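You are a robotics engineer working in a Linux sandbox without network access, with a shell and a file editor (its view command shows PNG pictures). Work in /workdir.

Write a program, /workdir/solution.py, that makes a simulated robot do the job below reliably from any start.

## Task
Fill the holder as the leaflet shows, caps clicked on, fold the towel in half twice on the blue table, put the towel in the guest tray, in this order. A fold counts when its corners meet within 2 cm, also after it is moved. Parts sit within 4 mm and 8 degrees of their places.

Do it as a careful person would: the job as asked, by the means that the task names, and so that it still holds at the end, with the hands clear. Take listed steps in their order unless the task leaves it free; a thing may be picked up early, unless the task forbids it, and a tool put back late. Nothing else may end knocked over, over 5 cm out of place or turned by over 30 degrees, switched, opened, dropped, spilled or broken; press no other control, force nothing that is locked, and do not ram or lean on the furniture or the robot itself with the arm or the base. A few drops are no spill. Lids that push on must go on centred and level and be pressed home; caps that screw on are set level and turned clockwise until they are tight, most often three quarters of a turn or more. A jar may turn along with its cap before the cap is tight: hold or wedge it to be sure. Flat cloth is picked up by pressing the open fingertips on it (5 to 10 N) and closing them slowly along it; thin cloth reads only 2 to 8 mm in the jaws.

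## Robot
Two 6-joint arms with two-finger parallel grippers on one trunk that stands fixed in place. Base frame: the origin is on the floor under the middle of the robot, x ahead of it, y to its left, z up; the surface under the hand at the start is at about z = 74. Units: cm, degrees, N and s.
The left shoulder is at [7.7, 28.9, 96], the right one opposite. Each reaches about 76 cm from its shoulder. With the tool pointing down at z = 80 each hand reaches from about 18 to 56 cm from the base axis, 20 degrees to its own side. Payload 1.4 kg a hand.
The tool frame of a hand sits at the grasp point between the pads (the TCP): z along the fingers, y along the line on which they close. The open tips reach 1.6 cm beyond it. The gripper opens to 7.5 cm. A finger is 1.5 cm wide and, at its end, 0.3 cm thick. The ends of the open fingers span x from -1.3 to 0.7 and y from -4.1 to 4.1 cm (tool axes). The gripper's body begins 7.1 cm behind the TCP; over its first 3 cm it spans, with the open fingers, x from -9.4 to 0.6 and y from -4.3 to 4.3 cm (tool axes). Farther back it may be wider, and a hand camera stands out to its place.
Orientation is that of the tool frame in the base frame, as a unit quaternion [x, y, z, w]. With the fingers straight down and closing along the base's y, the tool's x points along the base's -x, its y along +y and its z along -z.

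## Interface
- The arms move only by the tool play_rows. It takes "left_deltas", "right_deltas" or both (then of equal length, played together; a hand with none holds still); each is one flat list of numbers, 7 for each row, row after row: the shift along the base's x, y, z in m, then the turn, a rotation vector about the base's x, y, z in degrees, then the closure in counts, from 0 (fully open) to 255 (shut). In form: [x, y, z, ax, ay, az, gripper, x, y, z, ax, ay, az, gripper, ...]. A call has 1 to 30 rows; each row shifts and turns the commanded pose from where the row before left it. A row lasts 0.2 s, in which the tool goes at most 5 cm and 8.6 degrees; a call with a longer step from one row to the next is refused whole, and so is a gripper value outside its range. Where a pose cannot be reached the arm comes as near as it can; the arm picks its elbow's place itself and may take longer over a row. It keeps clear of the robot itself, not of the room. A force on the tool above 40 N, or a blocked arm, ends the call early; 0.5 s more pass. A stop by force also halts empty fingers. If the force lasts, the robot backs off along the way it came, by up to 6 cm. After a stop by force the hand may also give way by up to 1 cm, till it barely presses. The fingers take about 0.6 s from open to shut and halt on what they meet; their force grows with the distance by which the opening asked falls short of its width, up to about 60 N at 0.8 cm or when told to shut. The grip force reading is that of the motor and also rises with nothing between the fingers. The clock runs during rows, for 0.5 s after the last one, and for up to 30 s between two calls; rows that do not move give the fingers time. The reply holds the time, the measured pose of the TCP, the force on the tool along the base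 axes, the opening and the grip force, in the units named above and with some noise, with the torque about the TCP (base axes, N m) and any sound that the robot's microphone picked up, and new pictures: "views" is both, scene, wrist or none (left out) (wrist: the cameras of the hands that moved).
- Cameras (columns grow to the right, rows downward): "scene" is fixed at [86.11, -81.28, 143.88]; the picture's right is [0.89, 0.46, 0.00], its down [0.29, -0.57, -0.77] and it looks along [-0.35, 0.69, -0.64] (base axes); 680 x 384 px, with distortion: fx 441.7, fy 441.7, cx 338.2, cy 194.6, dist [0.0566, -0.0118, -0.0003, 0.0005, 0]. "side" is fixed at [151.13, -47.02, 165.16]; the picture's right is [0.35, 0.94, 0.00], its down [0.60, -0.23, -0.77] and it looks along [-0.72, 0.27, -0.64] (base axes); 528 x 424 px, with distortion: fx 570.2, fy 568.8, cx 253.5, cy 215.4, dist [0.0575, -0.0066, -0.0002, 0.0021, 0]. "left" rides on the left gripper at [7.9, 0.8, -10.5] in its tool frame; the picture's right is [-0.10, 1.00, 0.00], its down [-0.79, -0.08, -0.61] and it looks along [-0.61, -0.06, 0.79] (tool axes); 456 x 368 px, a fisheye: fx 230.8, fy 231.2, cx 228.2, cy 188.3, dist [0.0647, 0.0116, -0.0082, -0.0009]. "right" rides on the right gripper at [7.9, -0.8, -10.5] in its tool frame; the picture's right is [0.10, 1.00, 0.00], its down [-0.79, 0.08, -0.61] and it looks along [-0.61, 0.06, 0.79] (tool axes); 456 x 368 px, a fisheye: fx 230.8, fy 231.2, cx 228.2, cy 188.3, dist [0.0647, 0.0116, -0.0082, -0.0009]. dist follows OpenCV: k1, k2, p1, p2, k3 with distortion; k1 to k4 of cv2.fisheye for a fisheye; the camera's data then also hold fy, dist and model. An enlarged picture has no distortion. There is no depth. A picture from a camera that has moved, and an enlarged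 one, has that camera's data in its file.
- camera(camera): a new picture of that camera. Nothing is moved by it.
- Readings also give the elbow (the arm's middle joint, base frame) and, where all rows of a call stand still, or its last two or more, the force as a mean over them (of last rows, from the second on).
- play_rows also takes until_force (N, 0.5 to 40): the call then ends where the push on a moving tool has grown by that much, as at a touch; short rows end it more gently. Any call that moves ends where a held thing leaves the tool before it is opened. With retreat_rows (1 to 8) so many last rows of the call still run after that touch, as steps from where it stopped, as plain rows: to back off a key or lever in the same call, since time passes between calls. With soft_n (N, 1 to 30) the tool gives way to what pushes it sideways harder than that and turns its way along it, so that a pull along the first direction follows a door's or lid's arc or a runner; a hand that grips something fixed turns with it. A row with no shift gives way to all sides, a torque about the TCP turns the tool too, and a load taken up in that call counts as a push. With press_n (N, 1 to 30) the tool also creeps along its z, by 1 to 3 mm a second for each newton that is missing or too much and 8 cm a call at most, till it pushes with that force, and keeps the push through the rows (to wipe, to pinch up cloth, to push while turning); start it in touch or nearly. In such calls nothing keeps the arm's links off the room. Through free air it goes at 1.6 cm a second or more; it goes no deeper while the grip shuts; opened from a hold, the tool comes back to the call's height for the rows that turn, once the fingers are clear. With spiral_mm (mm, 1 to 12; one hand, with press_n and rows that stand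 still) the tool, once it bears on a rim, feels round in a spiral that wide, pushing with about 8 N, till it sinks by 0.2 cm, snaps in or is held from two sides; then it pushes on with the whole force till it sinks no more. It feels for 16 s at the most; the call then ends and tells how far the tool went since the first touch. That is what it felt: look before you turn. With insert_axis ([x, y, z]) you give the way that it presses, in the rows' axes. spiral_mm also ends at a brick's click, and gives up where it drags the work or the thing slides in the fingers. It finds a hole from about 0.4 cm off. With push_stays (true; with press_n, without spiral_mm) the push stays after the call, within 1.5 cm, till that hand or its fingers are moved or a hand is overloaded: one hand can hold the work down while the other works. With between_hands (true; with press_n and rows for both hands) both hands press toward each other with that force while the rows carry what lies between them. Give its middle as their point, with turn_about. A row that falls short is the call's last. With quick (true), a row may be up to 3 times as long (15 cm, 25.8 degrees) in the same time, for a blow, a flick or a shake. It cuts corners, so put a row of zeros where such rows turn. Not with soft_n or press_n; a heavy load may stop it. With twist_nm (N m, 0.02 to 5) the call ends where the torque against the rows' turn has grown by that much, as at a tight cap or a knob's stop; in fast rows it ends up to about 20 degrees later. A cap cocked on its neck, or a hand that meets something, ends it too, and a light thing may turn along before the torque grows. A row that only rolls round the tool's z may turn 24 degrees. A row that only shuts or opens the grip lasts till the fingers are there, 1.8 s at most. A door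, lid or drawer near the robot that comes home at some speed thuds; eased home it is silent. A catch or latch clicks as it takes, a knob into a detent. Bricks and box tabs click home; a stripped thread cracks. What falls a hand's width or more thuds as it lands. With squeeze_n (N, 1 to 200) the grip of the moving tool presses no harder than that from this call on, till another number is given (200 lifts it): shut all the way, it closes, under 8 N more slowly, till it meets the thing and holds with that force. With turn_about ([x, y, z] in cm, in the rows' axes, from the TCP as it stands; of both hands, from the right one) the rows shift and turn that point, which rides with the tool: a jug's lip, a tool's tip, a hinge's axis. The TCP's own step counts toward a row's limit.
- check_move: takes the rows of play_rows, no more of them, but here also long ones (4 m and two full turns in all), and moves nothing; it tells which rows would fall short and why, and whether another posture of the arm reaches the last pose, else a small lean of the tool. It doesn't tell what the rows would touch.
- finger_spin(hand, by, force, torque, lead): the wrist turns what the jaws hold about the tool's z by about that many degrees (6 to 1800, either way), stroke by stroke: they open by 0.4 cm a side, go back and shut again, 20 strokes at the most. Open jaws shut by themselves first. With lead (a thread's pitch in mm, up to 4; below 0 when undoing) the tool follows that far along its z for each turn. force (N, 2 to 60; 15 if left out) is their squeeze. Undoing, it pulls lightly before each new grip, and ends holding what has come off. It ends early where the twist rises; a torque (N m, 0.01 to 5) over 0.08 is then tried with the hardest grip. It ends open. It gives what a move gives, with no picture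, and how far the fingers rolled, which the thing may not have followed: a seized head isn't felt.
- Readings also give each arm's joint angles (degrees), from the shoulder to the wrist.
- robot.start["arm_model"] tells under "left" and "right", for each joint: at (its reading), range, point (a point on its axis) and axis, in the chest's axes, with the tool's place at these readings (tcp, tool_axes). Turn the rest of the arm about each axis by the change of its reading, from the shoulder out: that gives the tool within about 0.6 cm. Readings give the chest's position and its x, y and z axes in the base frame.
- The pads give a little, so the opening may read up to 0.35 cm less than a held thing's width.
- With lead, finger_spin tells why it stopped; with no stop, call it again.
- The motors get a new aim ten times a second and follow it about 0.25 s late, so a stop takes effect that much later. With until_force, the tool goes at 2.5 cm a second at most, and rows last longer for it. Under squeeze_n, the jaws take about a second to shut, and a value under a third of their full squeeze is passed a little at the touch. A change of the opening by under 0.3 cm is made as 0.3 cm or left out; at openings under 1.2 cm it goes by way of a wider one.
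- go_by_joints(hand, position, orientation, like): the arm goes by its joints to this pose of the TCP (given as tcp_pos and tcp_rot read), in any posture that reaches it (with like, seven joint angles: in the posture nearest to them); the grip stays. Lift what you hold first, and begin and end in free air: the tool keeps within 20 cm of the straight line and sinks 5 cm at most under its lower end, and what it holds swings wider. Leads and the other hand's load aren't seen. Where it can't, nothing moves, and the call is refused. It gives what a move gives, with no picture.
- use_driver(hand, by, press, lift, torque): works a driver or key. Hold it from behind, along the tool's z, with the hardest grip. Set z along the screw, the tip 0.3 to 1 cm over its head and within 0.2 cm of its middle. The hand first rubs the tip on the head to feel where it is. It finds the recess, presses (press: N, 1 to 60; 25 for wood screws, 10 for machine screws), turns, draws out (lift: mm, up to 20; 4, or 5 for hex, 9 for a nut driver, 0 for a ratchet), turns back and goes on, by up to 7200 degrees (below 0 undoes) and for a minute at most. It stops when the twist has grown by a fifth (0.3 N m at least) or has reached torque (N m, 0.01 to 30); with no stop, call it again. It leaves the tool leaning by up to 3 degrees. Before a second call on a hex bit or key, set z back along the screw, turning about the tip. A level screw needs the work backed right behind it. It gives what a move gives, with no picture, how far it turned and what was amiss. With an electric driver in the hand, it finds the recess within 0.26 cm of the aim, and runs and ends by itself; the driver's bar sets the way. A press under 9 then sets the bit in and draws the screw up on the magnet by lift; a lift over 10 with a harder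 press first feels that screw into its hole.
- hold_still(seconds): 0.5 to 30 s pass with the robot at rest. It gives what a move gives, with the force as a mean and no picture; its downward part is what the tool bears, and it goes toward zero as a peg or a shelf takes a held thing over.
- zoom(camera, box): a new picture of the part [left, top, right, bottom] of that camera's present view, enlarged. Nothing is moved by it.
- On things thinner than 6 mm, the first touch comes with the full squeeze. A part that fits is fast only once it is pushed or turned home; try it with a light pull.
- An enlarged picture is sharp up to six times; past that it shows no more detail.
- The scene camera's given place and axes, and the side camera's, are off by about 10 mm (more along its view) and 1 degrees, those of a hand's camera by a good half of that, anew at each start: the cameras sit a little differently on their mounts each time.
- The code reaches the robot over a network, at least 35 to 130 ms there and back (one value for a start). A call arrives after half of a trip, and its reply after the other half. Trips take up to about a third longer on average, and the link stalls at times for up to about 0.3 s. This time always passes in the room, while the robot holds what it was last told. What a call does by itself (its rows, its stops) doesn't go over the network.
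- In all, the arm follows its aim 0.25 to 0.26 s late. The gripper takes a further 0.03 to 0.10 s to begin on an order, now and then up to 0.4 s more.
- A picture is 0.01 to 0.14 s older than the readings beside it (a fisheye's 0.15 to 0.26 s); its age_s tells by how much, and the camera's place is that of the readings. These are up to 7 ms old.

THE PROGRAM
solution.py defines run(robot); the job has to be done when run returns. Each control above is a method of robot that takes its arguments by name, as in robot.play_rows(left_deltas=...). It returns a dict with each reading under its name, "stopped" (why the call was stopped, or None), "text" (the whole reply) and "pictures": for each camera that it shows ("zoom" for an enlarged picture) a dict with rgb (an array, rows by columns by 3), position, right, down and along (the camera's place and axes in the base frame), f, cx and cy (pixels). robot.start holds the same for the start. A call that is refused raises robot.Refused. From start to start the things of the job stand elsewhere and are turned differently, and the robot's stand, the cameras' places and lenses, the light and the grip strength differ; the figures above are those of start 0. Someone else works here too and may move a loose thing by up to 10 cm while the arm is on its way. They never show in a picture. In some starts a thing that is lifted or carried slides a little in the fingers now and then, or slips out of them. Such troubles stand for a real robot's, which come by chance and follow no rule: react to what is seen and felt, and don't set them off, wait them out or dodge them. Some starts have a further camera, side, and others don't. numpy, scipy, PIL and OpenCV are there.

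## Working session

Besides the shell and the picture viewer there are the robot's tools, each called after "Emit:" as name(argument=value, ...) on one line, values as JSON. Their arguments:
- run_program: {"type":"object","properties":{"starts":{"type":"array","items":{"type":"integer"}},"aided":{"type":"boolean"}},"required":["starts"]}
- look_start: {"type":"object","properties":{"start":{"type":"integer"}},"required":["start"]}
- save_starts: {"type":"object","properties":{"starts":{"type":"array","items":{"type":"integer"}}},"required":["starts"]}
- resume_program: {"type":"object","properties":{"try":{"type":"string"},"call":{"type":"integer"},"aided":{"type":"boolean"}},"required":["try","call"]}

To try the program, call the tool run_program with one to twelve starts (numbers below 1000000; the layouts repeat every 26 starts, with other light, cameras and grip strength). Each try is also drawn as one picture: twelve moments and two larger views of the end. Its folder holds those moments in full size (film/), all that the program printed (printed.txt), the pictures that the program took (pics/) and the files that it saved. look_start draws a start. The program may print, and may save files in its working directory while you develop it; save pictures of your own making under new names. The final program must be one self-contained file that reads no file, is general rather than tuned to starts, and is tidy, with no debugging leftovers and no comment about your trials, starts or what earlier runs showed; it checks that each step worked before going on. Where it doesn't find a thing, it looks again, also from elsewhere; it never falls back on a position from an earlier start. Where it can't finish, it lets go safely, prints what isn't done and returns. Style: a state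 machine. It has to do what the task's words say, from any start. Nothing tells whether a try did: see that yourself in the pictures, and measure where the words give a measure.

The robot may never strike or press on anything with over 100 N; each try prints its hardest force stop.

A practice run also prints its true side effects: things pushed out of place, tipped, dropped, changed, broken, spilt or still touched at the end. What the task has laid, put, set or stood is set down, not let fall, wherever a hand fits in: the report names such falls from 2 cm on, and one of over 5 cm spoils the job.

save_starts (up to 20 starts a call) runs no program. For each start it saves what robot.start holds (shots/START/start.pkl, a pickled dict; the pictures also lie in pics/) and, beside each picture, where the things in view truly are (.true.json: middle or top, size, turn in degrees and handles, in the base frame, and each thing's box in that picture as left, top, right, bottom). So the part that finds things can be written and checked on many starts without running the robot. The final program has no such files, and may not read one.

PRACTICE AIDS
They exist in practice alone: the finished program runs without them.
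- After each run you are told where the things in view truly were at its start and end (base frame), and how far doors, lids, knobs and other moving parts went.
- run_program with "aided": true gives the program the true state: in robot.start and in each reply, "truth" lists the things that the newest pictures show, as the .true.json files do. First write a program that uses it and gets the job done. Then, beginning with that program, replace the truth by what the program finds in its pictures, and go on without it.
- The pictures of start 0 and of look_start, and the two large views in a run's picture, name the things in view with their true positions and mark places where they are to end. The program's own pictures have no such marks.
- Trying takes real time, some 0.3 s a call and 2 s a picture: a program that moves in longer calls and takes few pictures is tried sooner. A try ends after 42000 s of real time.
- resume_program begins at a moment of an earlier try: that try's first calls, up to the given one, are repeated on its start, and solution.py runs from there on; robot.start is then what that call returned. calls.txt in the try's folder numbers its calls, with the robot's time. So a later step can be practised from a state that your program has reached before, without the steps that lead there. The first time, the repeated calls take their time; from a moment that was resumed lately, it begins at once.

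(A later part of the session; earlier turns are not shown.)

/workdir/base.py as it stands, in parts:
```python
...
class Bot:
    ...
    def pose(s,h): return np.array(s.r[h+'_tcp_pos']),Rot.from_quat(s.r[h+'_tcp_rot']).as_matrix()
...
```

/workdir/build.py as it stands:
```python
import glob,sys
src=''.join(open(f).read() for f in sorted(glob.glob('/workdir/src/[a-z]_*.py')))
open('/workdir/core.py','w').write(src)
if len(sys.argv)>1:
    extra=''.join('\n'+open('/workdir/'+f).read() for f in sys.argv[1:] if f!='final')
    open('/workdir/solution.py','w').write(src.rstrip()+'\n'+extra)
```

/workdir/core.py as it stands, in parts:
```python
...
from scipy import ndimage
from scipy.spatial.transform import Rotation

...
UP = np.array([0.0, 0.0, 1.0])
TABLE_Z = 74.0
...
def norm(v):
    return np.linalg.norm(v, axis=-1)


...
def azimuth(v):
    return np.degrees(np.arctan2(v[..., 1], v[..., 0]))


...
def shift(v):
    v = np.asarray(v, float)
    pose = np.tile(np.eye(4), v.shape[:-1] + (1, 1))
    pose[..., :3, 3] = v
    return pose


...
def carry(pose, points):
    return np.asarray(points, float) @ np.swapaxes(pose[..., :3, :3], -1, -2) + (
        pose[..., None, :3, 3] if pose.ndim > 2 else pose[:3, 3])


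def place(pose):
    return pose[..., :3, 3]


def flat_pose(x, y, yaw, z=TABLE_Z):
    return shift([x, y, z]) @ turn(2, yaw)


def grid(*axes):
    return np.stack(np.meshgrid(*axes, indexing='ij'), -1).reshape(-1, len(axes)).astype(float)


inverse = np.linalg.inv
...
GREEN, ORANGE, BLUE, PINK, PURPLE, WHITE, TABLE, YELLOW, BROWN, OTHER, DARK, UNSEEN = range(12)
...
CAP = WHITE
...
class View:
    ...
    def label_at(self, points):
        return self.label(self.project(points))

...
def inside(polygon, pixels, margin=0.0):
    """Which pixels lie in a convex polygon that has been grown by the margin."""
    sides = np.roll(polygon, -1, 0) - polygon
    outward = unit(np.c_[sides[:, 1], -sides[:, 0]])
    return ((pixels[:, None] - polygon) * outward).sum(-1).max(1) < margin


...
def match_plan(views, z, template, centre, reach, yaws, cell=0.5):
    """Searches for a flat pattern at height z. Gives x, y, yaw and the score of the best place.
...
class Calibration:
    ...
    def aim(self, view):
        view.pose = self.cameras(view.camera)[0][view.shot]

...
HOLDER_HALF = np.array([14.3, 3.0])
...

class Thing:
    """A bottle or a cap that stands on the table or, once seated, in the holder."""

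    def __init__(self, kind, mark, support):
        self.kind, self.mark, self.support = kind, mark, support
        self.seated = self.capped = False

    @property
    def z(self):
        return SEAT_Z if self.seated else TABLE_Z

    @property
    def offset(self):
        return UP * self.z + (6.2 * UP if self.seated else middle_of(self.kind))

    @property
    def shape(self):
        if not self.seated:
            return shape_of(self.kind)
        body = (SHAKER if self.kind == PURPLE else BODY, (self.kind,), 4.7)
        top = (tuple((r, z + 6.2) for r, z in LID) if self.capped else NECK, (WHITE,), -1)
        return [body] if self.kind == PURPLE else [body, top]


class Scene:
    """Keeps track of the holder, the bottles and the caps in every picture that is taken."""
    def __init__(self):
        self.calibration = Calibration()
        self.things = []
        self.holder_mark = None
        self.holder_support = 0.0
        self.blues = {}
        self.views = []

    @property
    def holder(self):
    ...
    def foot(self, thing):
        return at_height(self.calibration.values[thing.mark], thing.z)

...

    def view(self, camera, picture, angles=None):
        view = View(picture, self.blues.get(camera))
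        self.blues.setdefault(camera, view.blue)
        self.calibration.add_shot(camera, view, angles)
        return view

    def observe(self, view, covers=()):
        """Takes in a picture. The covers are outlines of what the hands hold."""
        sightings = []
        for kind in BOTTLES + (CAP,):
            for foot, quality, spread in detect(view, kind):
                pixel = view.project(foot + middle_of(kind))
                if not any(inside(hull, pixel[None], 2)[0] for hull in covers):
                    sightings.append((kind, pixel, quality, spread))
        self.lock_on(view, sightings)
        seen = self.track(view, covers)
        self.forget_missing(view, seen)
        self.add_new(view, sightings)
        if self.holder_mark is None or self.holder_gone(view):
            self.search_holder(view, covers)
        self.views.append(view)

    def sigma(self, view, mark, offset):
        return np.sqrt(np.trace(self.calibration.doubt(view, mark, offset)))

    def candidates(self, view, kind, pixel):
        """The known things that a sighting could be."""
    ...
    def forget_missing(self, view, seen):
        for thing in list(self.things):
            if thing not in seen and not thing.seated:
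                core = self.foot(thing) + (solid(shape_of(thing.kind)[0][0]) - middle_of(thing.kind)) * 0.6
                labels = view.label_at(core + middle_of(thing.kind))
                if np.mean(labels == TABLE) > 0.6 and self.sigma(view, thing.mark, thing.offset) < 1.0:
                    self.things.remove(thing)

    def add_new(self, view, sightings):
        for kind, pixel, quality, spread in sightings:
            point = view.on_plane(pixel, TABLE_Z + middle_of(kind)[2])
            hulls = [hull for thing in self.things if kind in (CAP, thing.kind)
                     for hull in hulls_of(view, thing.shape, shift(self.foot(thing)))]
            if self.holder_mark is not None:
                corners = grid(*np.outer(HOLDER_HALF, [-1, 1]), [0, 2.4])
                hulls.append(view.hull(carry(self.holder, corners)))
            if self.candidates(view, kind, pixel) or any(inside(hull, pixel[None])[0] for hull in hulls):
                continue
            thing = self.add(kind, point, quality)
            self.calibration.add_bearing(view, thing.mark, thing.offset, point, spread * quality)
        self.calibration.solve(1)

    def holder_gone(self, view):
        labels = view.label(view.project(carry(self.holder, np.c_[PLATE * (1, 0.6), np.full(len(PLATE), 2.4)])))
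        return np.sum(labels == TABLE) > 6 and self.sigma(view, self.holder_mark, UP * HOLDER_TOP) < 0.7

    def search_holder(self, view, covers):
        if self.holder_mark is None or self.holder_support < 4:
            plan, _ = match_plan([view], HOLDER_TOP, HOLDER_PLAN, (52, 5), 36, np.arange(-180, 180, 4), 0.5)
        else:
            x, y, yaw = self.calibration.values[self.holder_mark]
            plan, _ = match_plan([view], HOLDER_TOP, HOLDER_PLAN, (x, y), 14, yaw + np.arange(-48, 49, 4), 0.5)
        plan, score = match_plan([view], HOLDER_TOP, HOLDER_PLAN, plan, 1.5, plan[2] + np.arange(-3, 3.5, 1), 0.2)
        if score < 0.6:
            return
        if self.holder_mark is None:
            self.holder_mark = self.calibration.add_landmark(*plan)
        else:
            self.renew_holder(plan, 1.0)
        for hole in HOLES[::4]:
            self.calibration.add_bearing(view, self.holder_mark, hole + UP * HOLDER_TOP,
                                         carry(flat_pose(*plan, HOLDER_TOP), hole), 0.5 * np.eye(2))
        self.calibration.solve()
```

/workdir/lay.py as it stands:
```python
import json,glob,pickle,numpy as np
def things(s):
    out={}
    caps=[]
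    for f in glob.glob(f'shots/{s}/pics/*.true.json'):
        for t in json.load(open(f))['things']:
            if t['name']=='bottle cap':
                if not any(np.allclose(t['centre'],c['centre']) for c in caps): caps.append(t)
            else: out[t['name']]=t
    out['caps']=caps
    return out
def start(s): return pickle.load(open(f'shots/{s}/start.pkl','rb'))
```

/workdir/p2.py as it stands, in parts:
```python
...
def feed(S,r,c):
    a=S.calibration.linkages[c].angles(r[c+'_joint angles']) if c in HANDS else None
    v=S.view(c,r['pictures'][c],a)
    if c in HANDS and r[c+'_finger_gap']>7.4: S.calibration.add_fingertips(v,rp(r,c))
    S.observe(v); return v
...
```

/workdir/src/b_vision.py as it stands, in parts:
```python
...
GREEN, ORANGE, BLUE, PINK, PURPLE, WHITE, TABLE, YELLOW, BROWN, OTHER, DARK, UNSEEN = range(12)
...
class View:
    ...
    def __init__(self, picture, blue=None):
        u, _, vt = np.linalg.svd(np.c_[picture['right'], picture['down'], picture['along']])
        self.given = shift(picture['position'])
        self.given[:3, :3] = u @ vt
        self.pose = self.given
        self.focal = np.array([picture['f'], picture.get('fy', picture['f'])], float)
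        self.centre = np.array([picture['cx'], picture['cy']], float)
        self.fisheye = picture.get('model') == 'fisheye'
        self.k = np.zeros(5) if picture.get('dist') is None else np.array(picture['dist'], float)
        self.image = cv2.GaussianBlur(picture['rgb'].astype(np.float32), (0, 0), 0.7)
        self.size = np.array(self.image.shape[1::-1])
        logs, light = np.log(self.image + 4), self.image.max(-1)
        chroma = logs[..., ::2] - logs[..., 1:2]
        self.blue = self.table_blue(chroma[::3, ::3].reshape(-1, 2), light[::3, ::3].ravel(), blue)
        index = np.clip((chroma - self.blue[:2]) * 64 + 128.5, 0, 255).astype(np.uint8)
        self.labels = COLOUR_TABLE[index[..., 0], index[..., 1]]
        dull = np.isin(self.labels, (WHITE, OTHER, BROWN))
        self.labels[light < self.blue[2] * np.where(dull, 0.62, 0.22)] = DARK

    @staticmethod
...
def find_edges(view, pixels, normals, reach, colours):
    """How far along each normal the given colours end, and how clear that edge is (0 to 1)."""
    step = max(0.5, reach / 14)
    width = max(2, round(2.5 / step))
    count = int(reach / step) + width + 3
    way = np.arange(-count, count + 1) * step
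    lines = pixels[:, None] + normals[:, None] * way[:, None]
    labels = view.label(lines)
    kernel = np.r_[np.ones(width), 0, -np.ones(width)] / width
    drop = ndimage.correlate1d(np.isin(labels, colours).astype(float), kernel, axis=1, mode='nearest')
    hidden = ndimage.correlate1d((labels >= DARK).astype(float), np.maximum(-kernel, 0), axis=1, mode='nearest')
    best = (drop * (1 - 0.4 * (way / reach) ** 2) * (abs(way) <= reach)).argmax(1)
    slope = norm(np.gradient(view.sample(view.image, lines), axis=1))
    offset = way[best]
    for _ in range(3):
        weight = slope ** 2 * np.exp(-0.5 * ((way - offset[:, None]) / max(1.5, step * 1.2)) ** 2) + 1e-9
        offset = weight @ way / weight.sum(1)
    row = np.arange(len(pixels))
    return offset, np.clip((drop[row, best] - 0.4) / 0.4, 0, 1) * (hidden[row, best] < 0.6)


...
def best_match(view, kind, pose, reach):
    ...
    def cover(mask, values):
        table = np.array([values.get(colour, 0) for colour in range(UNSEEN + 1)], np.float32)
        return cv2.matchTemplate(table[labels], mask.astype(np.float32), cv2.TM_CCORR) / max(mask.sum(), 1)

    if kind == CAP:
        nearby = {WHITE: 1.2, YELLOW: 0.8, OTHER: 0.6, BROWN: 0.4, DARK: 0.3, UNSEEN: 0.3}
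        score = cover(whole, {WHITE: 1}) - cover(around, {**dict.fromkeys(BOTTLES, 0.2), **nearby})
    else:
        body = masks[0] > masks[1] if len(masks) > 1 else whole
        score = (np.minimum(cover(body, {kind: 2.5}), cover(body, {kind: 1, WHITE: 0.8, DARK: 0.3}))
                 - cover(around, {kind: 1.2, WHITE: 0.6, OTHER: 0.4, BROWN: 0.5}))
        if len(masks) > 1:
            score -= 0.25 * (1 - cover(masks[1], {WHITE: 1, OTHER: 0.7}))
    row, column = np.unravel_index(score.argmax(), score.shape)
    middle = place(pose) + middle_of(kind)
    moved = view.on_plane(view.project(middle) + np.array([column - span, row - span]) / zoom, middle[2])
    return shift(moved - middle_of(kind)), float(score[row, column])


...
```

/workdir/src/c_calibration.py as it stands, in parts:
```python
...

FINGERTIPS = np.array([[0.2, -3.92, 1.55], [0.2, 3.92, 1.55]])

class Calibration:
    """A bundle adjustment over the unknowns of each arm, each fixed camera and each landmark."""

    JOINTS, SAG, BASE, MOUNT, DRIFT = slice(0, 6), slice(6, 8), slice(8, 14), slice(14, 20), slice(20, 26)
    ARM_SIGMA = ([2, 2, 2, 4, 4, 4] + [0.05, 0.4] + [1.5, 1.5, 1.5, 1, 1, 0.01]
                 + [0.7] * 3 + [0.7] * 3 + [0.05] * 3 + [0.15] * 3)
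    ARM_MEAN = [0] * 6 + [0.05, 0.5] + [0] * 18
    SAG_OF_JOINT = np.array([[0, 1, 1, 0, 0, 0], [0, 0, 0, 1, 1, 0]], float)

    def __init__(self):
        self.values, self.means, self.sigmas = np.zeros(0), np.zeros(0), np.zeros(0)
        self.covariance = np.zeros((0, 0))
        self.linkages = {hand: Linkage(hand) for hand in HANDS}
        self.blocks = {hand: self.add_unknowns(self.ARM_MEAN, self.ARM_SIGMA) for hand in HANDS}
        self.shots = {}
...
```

View /workdir/v/a.png

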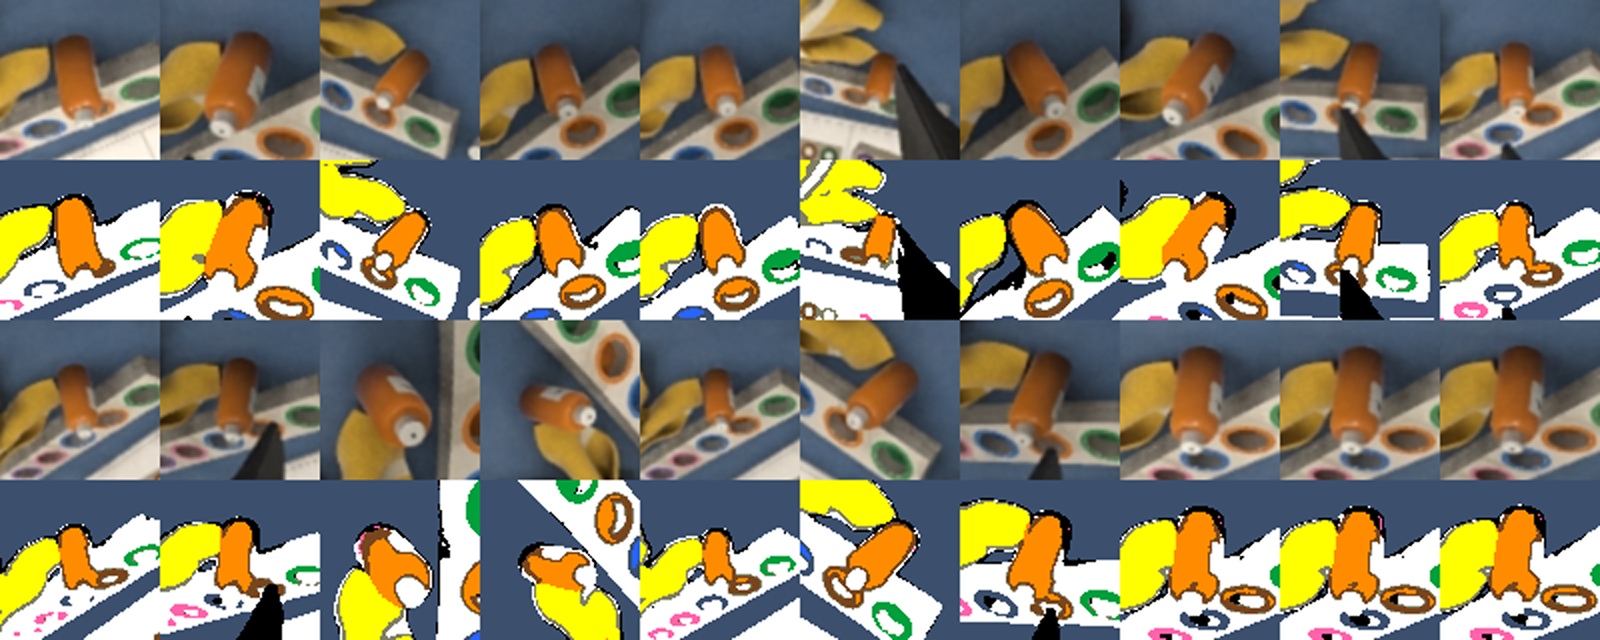

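```bash
cd /workdir; python - <<'E'
s=open('src/b_vision.py').read()
s=s.replace("""        self.labels[light < self.blue[2] * np.where(dull, 0.62, 0.22)] = DARK
""","""        dark = (light < self.blue[2] * np.where(dull, 0.62, 0.22)).astype(np.uint8)
        self.labels[dark > 0] = OTHER
        self.labels[cv2.morphologyEx(dark, cv2.MORPH_OPEN, np.ones((4, 4), np.uint8)) & dark > 0] = DARK
""")
s=s.replace("""    drop = ndimage.correlate1d(np.isin(labels, colours).astype(float), kernel, axis=1, mode='nearest')
    hidden = ndimage.correlate1d((labels >= DARK).astype(float), np.maximum(-kernel, 0), axis=1, mode='nearest')
    best = (drop * (1 - 0.4 * (way / reach) ** 2) * (abs(way) <= reach)).argmax(1)
""","""    drop, plain = (ndimage.correlate1d(np.isin(labels, some).astype(float), kernel, axis=1, mode='nearest')
                   * (abs(way) <= reach) for some in (colours, colours[:1]))
    drop = np.where(drop.max(1, keepdims=True) > 0.7, drop, np.maximum(drop, plain))
    hidden = ndimage.correlate1d((labels >= DARK).astype(float), np.maximum(-kernel, 0), axis=1, mode='nearest')
    best = (drop * (1 - 0.4 * (way / reach) ** 2)).argmax(1)
""")
s=s.replace("- cover(around, {kind: 1.2, WHITE: 0.6, OTHER: 0.4, BROWN: 0.5}))","- cover(around, {kind: 1.2, WHITE: 0.45, OTHER: 0.25, BROWN: 0.4}))")
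open('src/b_vision.py','w').write(s)
s=open('src/c_calibration.py').read()
s=s.replace("[[0.2, -3.92, 1.55], [0.2, 3.92, 1.55]]","[[0.35, -4.04, 1.65], [0.35, 4.04, 1.65]]")
s=s.replace("ARM_MEAN = [0] * 6 + [0.05, 0.5] + [0] * 18","ARM_MEAN = [0] * 6 + [0.06, 0.35] + [0, 0, 0, 0, -0.5, 0] + [0] * 12")
s=s.replace("[2, 2, 2, 4, 4, 4] + [0.05, 0.4] + [1.5, 1.5, 1.5, 1, 1, 0.01]","[1.5, 1.5, 1.5, 3.5, 3.5, 3.5] + [0.04, 0.3] + [1.2, 1.2, 1.2, 0.6, 0.6, 0.01]")
s=s.replace("+ [0.7] * 3 + [0.7] * 3 +","+ [0.5, 0.5, 1.2] + [0.6] * 3 +")
open('src/c_calibration.py','w').write(s)
E
python build.py; python p2.py 6; python p2.py 2 3 4 5 7 8 9 10 11 12 13 14 15 16 17 19 20 21 22 23 24 25 | cut -c1-220
```

```text
6 start n 11 shift [ 0.15 -0.39] ang 0.14 scale 0.9896 res 0.24 max 0.44 found [1, 0, 1, 1, 1, 4] junk [] holder True 0.7
   2 left n 11 shift [ 0.42 -0.27] ang 0.52 scale 0.9972 res 0.10 max 0.18 found [1, 0, 1, 1, 1, 4] junk [] holder True 1.2
   5 left n 11 shift [ 0.52 -0.21] ang 0.51 scale 0.9994 res 0.08 max 0.13 found [1, 1, 1, 1, 1, 4] junk [] holder True 1.8
   10 left n 11 shift [ 0.05 -0.29] ang 0.51 scale 0.9932 res 0.14 max 0.22 found [1, 1, 1, 1, 1, 4] junk [] holder True 2.7
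   39 right n 11 shift [ 0.32 -0.2 ] ang 0.46 scale 0.9996 res 0.05 max 0.06 found [1, 1, 1, 1, 1, 4] junk [] holder True 8.0
left [ 1.19 -0.94  0.1  -5.46 -4.04 -1.19  0.08  0.27 -1.63 -0.06  0.02  0.33 -0.42  0.   -0.37  0.06 -1.98  0.74  0.31  0.05] [-0.99  0.07 -0.24  1.7  -1.56 -0.63]
right [-0.31 -0.65  0.29 -0.74 -0.42  1.18  0.08 -0.06 -0.13  0.46 -0.13 -0.21 -0.45 -0.    0.1  -0.18 -1.36 -0.89  0.1   0.11] [ 0.88  0.31  0.27  0.82 -1.24 -0.3 ]
94 351
2 start n 10 shift [-0.31  0.27] ang -0.10 scale 0.9958 res 0.10 max 0.18 found [0, 0, 1, 1, 1, 3] junk [] holder True 0.7
3 start n 11 shift [-0.87 -0.37] ang 0.09 scale 1.0023 res 0.31 max 0.93 found [0, 0, 0, 1, 1, 4] junk [] holder True 0.6
4 start n 11 shift [ 0.67 -0.18] ang 0.23 scale 1.0185 res 1.02 max 3.18 found [1, 0, 0, 1, 1, 1] junk [(3, [54.0, 34.0], np.float64(0.2)), (4, [57.0, 32.0], np.float64(0.2))] holder True 0.6
5 start n 11 shift [ 0.72 -0.28] ang -0.14 scale 0.9991 res 0.09 max 0.15 found [1, 0, 0, 1, 1, 3] junk [] holder True 0.7
7 start n 11 shift [0.46 0.41] ang -0.27 scale 1.0068 res 0.17 max 0.41 found [1, 0, 1, 1, 1, 4] junk [] holder True 0.7
8 start n 10 shift [-0.89  0.47] ang 0.24 scale 0.9993 res 0.13 max 0.30 found [1, 0, 1, 1, 1, 3] junk [(3, [49.0, -16.0], np.float64(0.2))] holder True 0.7
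9 start n 9 shift [1.23 0.07] ang 0.06 scale 0.9999 res 0.21 max 0.52 found [0, 0, 0, 0, 1, 4] junk [] holder True 0.6
10 start n 11 shift [-0.17  0.69] ang 0.15 scale 0.9990 res 0.10 max 0.17 found [1, 0, 1, 1, 1, 3] junk [(3, [56.0, -9.0], np.float64(0.2))] holder True 0.7
11 start n 11 shift [ 0.46 -0.29] ang 0.06 scale 0.9998 res 0.09 max 0.14 found [1, 1, 1, 1, 1, 4] junk [(3, [65.0, 9.0], np.float64(0.2))] holder True 0.8
12 start n 11 shift [0.56 0.21] ang -0.12 scale 0.9948 res 0.16 max 0.29 found [1, 1, 0, 1, 1, 3] junk [] holder True 0.7
13 start n 11 shift [ 0.46 -0.14] ang 0.23 scale 0.9956 res 0.12 max 0.14 found [1, 1, 1, 1, 1, 4] junk [(3, [57.0, -8.0], np.float64(0.2)), (4, [58.0, -12.0], np.float64(0.2))] holder True 0.7
14 start n 11 shift [-0.03 -0.22] ang -0.38 scale 0.9953 res 0.12 max 0.27 found [1, 0, 0, 1, 1, 3] junk [(0, [55.0, 17.0], np.float64(0.3)), (3, [66.0, 6.0], np.float64(0.2))] holder True 0.6
15 start n 11 shift [ 0.17 -0.48] ang -0.29 scale 0.9997 res 0.06 max 0.10 found [1, 0, 1, 1, 1, 4] junk [(3, [59.0, 7.0], np.float64(0.3)), (4, [64.0, 3.0], np.float64(0.3))] holder True 0.8
16 start n 9 shift [ 0.62 -0.42] ang -0.13 scale 1.0045 res 0.57 max 1.57 found [1, 0, 1, 1, 1, 3] junk [(3, [68.0, -4.0], np.float64(0.2))] holder True 0.7
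17 start n 11 shift [ 0.07 -0.22] ang -0.16 scale 0.9986 res 0.06 max 0.10 found [1, 1, 1, 1, 1, 3] junk [] holder True 0.8
19 start n 11 shift [0.1  0.21] ang -0.48 scale 1.0063 res 0.14 max 0.24 found [1, 0, 1, 1, 1, 4] junk [] holder True 0.8
20 start n 11 shift [ 1.37 -0.08] ang -0.03 scale 1.0055 res 0.13 max 0.29 found [1, 0, 0, 1, 1, 4] junk [(0, [59.0, 10.0], np.float64(0.2)), (4, [58.0, -14.0], np.float64(0.3))] holder True 0.7
21 start n 11 shift [0.08 0.54] ang -0.16 scale 0.9990 res 0.11 max 0.15 found [1, 0, 0, 1, 1, 4] junk [(4, [51.0, -18.0], np.float64(0.3))] holder True 0.7
22 start n 11 shift [ 0.88 -0.07] ang -0.49 scale 1.0001 res 0.09 max 0.20 found [1, 1, 1, 1, 1, 2] junk [] holder True 0.8
23 start n 11 shift [-0.15  0.18] ang 0.23 scale 1.0000 res 0.09 max 0.15 found [1, 0, 0, 1, 1, 4] junk [] holder True 0.7
24 start n 10 shift [-0.02 -0.48] ang -0.30 scale 1.0024 res 0.07 max 0.12 found [1, 1, 1, 1, 1, 3] junk [(5, [80.0, -31.0], np.float64(0.2)), (5, [55.0, 47.0], np.float64(0.3))] holder True 0.8
25 start n 11 shift [-0.22 -0.15] ang 0.65 scale 0.9998 res 0.12 max 0.25 found [1, 0, 0, 1, 1, 4] junk [] holder True 0.7
```

```bash
cd /workdir; python - <<'E'
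s=open('src/d_scene.py').read()
s=s.replace("""        self.forget_missing(view, seen)
        self.add_new(view, sightings)
        if self.holder_mark is None or self.holder_gone(view):
            self.search_holder(view, covers)
        self.views.append(view)
""","""        if self.holder_mark is None or self.holder_gone(view):
            self.search_holder(view)
        self.forget_missing(view, seen)
        self.add_new(view, sightings)
        return seen
""")
s=s.replace("def search_holder(self, view, covers):","def search_holder(self, view):")
s=s.replace("""        self.blues = {}
        self.views = []
""","""        self.blues = {}
        self.table = self.leaflet = self.tray = None
        self.heap = np.zeros((0, 3))
""")
s=s.replace("""                if np.mean(labels == TABLE) > 0.6 and self.sigma(view, thing.mark, thing.offset) < 1.0:
                    self.things.remove(thing)
""","""                bare = np.mean(labels == TABLE) > 0.6 and self.sigma(view, thing.mark, thing.offset) < 1.0
                if bare or (thing.support < 1.2 and self.fixture_gap(self.foot(thing) + UP) < 0):
                    self.things.remove(thing)
""")
s=s.replace("""            if self.candidates(view, kind, pixel) or any(inside(hull, pixel[None])[0] for hull in hulls):
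                continue
""","""            if self.candidates(view, kind, pixel) or any(inside(hull, pixel[None])[0] for hull in hulls):
                continue
            if self.leaflet is not None and leaflet_gap(self.leaflet, np.linspace(point, view.eye, 40)).min() < 0:
                continue
""")
s=s.replace('''

class Thing:''','''
TRAY_HALF = np.array([10.0, 13.5])
TRAY_TOP = TABLE_Z + 2.8
TRAY_RIM = np.r_[grid([-1, 1], np.linspace(-0.8, 0.8, 7)), grid(np.linspace(-0.8, 0.8, 7), [-1, 1])]
WOOD = {BROWN: 0.5, ORANGE: 0.4, OTHER: 0.15, TABLE: -0.2}
TRAY_PLAN = [(np.r_[TRAY_RIM * (TRAY_HALF - 0.6), TRAY_RIM * (TRAY_HALF - 5)], WOOD),
             (TRAY_RIM * (TRAY_HALF + 0.6), {colour: -worth for colour, worth in WOOD.items()})]
# The leaflet leans back from its foot, which lies along its own x.
LEAFLET_PLAN = [(grid(np.linspace(-19, 19, 14), [1, 2]), {WHITE: 0.3, OTHER: 0.2, TABLE: -0.3}),
                (grid([-19.8, 19.8], [0.6, 1.2]), {WHITE: 0.2, OTHER: 0.15, TABLE: -0.2}),
                (grid(np.linspace(-19, 19, 14), [-0.8]), {TABLE: 0.3}),
                (grid([-22.2, 22.2], [0.6, 1.2]), {TABLE: 0.2})]
# The table lies on the +y side of its near edge.
EDGE_PLAN = [(grid(np.linspace(-30, 30, 21), [0.7, 2]), {TABLE: 0.5}),
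             (grid(np.linspace(-30, 30, 21), [-0.7, -2]), {TABLE: -0.5, WHITE: 0.5, OTHER: 0.5})]


def box_gap(pose, low, high, points):
    """Signed distance of points from a box given in the axes of a pose."""
    local = carry(inverse(pose), points)
    beyond = np.maximum(np.subtract(low, local), np.subtract(local, high))
    return norm(np.maximum(beyond, 0)) + np.minimum(beyond.max(-1), 0)


def post_gap(centre, radius, top, points):
    aside, above = norm(points[..., :2] - centre[:2]) - radius, points[..., 2] - top
    return np.hypot(np.maximum(aside, 0), np.maximum(above, 0)) + np.minimum(np.maximum(aside, above), 0)


def leaflet_gap(pose, points, half_width=21.0):
    before_face = carry(inverse(pose), points) @ [0, -0.9, 0.43]
    return np.maximum(box_gap(pose, (-half_width, 0, -5), (half_width, 19.5, 26.5), points), before_face)


class Thing:''')
s=s.replace('''    def view(self, camera, picture, angles=None):''','''    def fixture_gap(self, points):
        """Distance from the holder, the tray and the leaflet; an unseen leaflet is taken to be wide and near."""
        if self.holder_mark is None:
            return np.full(np.shape(points)[:-1], 99.0)
        gap = box_gap(self.holder, np.r_[-HOLDER_HALF, -5], np.r_[HOLDER_HALF, 2.4], points)
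        if self.tray is not None:
            gap = np.minimum(gap, box_gap(self.tray, np.r_[-TRAY_HALF, -5], np.r_[TRAY_HALF, 2.8], points))
        if self.leaflet is not None:
            gap = np.minimum(gap, leaflet_gap(self.leaflet, points))
        return gap

    def gap(self, points, skip=()):
        """Distance of points from everything on the table but the towel."""
        gap = self.fixture_gap(points)
        if self.leaflet is None and self.holder_mark is not None:
            gap = np.minimum(gap, leaflet_gap(self.holder @ shift([0, 4, 0]), points, 36.0))
        for thing in self.things:
            if thing not in skip and thing.support > 0.45:
                radius, height = (1.25, 1.7) if thing.kind == CAP else (1.6, 8.0 if thing.capped else 7.2)
                gap = np.minimum(gap, post_gap(self.foot(thing), radius, thing.z + height, points))
        return gap

    def heap_gap(self, points):
        """Distance of points from the crumpled towel."""
        if not len(self.heap):
            return np.full(np.shape(points)[:-1], 99.0)
        return cKDTree(self.heap).query(points, distance_upper_bound=8)[0].clip(0, 8) - 0.8

    def inset(self, points):
        """How far points lie in from the table's near edge."""
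        return carry(inverse(self.table), points)[..., 1]

    def find_fixtures(self, views):
        """Finds the table's near edge, the leaflet, the tray and the crumpled towel in these pictures."""
        for view in views:
            self.calibration.aim(view)
        holder, yaw = self.holder, self.calibration.values[self.holder_mark][2]
        plan, score = match_plan(views, TABLE_Z, EDGE_PLAN, carry(holder, [0, -32, 0]), 10, yaw + np.arange(-30, 31, 1.5))
        if score > 0.6:
            self.table = flat_pose(*plan)
        plan, score = match_plan(views, TABLE_Z, LEAFLET_PLAN, carry(holder, [0, 12, 0]), 20, yaw + np.arange(-20, 21, 2))
        if score > 0.55:
            self.leaflet = flat_pose(*plan)
        self.find_tray(views, carry(holder, [25, -10, 0]), 30)
        cells = carry(holder, grid(np.arange(-40, 40, 1.5), np.arange(-36, 12, 1.5), np.arange(0.5, 9, 1.5)))
        labels = np.array([view.label_at(cells) for view in views])
        seen, yellow = (labels < DARK).sum(0), (labels == YELLOW).sum(0)
        self.heap = cells[(yellow >= np.maximum(2, 0.6 * seen)) & ((labels == TABLE).sum(0) <= 0.08 * seen)]

    def find_tray(self, views, around, reach):
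        plan, _ = match_plan(views, TRAY_TOP, TRAY_PLAN, around, reach, np.arange(-90, 90, 5), 0.8)
        plan, score = match_plan(views, TRAY_TOP, TRAY_PLAN, plan, 2, plan[2] + np.arange(-5, 6), 0.3)
        if score > 0.3:
            self.tray = flat_pose(*plan)
        return score > 0.3

    def view(self, camera, picture, angles=None):''')
open('src/d_scene.py','w').write(s)
s=open('src/a_geometry.py').read()
s=s.replace("from scipy.spatial.transform","from scipy.spatial import cKDTree\nfrom scipy.spatial.transform")
open('src/a_geometry.py','w').write(s)
E
python build.py; cat > p4.py <<'E'
from p2 import *
import core
mp=core.match_plan; SC=[]
def mp2(*a,**k):
    r=mp(*a,**k); SC.append(round(r[1],2)); return r
core.match_plan=mp2
for s in range(26):
    S=Scene(); r=start(s); T=things(s); t0=time.time()
    V=[feed(S,r,c) for c in('side','scene','left','right')]
    if s in(0,1,6,18): V+=[feed(S,r,r['hand']) for r in pickle.load(open(f'runs/009_start{s}/log.pkl','rb'))[::4]]
    SC.clear(); S.find_fixtures(V); t=T['blue table']; TT=inverse(flat_pose(*t['top'][:2],t['yaw']))
    f=lambda P:None if P is None else np.r_[place(TT@P)[:2],azimuth((TT@P)[:3,0])].round(1)
    tr=T['tray']
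    print(s,np.array(SC),'edge',f(S.table),'leaf',f(S.leaflet),f(flat_pose(*T['leaflet']['centre'][:2],T['leaflet']['yaw'])@shift([0,-9.65,0])) if 'leaflet' in T else '','tray',None if S.tray is None else f(S.tray)-f(flat_pose(*tr['top'][:2],tr['yaw'])),len(S.heap),round(time.time()-t0,1))
E
python p4.py
```

```text
0 [0.89 0.94 0.37 0.4 ] edge [ -1.2 -36.1   0.2] leaf [-11.6  14.6   0.2]  tray [ 0.4  0.2 -1. ] 253 2.4
1 [0.89 0.83 0.37 0.44] edge [ -9.9 -36.5   1.4] leaf [-0.3 12.   7.9]  tray [-0.8 -0.5  0. ] 236 2.7
2 [0.93 0.85 0.41 0.48] edge [ -1.8 -36.8   1.6] leaf [  6.1   8.7 -15.9]  tray [-0.9 -0.4 -1. ] 301 0.6
3 [0.96 0.78 0.43 0.5 ] edge [  3.7 -37.4   0.7] leaf [11.7  3.1  2.7]  tray [  0.   -1.1 180. ] 343 0.6
4 [0.66 0.87 0.34 0.4 ] edge [ 12.2 -35.2   0.2] leaf [10.6  6.   2.2]  tray [ 0.3  0.5 -1. ] 174 0.6
5 [0.93 0.94 0.41 0.45] edge [  6.2 -35.2   0.1] leaf [-7.3 11.8 -9.9]  tray [ -0.6   0.6 181. ] 315 0.7
6 [0.94 0.9  0.33 0.38] edge [  3.8 -35.6  -0.5] leaf [-5.3 10.4  7.5]  tray [ -1.6  -0.6 178. ] 299 2.5
7 [0.9  0.87 0.33 0.42] edge [ 11.2 -35.8   0.2] leaf [-10.1   7.5   0.2] [-9.3  7.   0. ] tray [0.7 0.9 1. ] 240 0.8
8 [0.74 0.9  0.38 0.44] edge [ -8.2 -37.9   1.4] leaf [-5.3  8.9  1.9]  tray [ -0.2  -1.1 181. ] 362 0.7
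9 [0.86 0.85 0.34 0.39] edge [ -0.6 -35.2   1.5] leaf [ 9.9  6.8 -6. ]  tray [-1.  1.  3.] 261 0.7
10 [0.9  0.82 0.36 0.41] edge [  7.4 -36.7  -1.5] leaf [-3.6  4.8  6. ] [-2.8  5.2  6. ] tray [-0.1  0.1  0. ] 222 0.7
11 [0.93 0.93 0.38 0.45] edge [  7.7 -36.1  -0.1] leaf [6.7 9.6 1.9]  tray [0.9 0.2 1. ] 255 0.8
12 [0.92 0.85 0.39 0.43] edge [  8.8 -35.4  -0.3] leaf [10.1 14.1 -4.3]  tray [-0.9  0.3  2. ] 391 0.7
13 [0.95 0.9  0.39 0.48] edge [  3.3 -35.6   0.3] leaf [ 5.  11.4  6.3]  tray [-0.3  0.2  0. ] 268 0.7
14 [0.95 0.9  0.42 0.5 ] edge [ -5.3 -36.2  -0.9] leaf [ 6.6 10.9  2.6]  tray [0.  0.2 1. ] 323 0.6
15 [0.98 0.93 0.37 0.47] edge [ 11.8 -36.4   0.2] leaf [ 3.5  8.  -7.8] [ 3.6  8.4 -7. ] tray [ 0.6 -0.2  1. ] 230 0.8
16 [0.94 0.8  0.3  0.35] edge [  9.3 -37.3  -0.4] leaf [  8.9   7.4 -10.4]  tray [ 1.  -1.2  0. ] 289 0.7
17 [0.93 0.91 0.4  0.46] edge [ 11.7 -36.3   0.4] leaf [-10.6  10.5  -5.6] [-10.3  10.8  -6. ] tray [0.1 0.1 1. ] 222 0.8
18 [0.82 0.91 0.36 0.41] edge [  8.7 -36.6  -0.1] leaf [-8.3  8.9  7.9]  tray [  0.   -0.9 180. ] 287 2.5
19 [0.97 0.94 0.34 0.41] edge [ -8.4 -35.7   0.5] leaf [ 0.8 10.3 -3.5] [ 1.1 10.1 -4. ] tray [-0.3  0.4  0. ] 299 0.8
20 [0.92 0.91 0.4  0.47] edge [ -7.3 -35.1   1.5] leaf [-13.8  12.9  -4. ]  tray [  0.    1.4 179. ] 251 0.7
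21 [0.93 0.93 0.44 0.48] edge [-10.4 -35.7   0.3] leaf [ 4.8  7.8 -5.7]  tray [-0.9  0.1  0. ] 205 0.7
22 [0.66 0.89 0.4  0.45] edge [  7.8 -32.9   0.6] leaf [-8.7  7.1 -3.4] [-8.3  6.2 -3. ] tray [-0.3  0.5  2. ] 295 0.9
23 [0.9  0.89 0.31 0.32] edge [  8.2 -36.6  -0.2] leaf [-10.6   9.9 -10.2]  tray [ 0.5  3.6 91. ] 227 0.7
24 [0.72 0.89 0.38 0.47] edge [  3.6 -34.3   3.2] leaf [12.  12.2  2.2] [11.4 12.   4. ] tray [  0.2  -0.1 182. ] 248 0.9
25 [0.92 0.96 0.47 0.54] edge [-10.2 -35.9  -0.2] leaf [-10.9   9.6  -9.7]  tray [ -0.1  -0.8 179. ] 250 0.7
```

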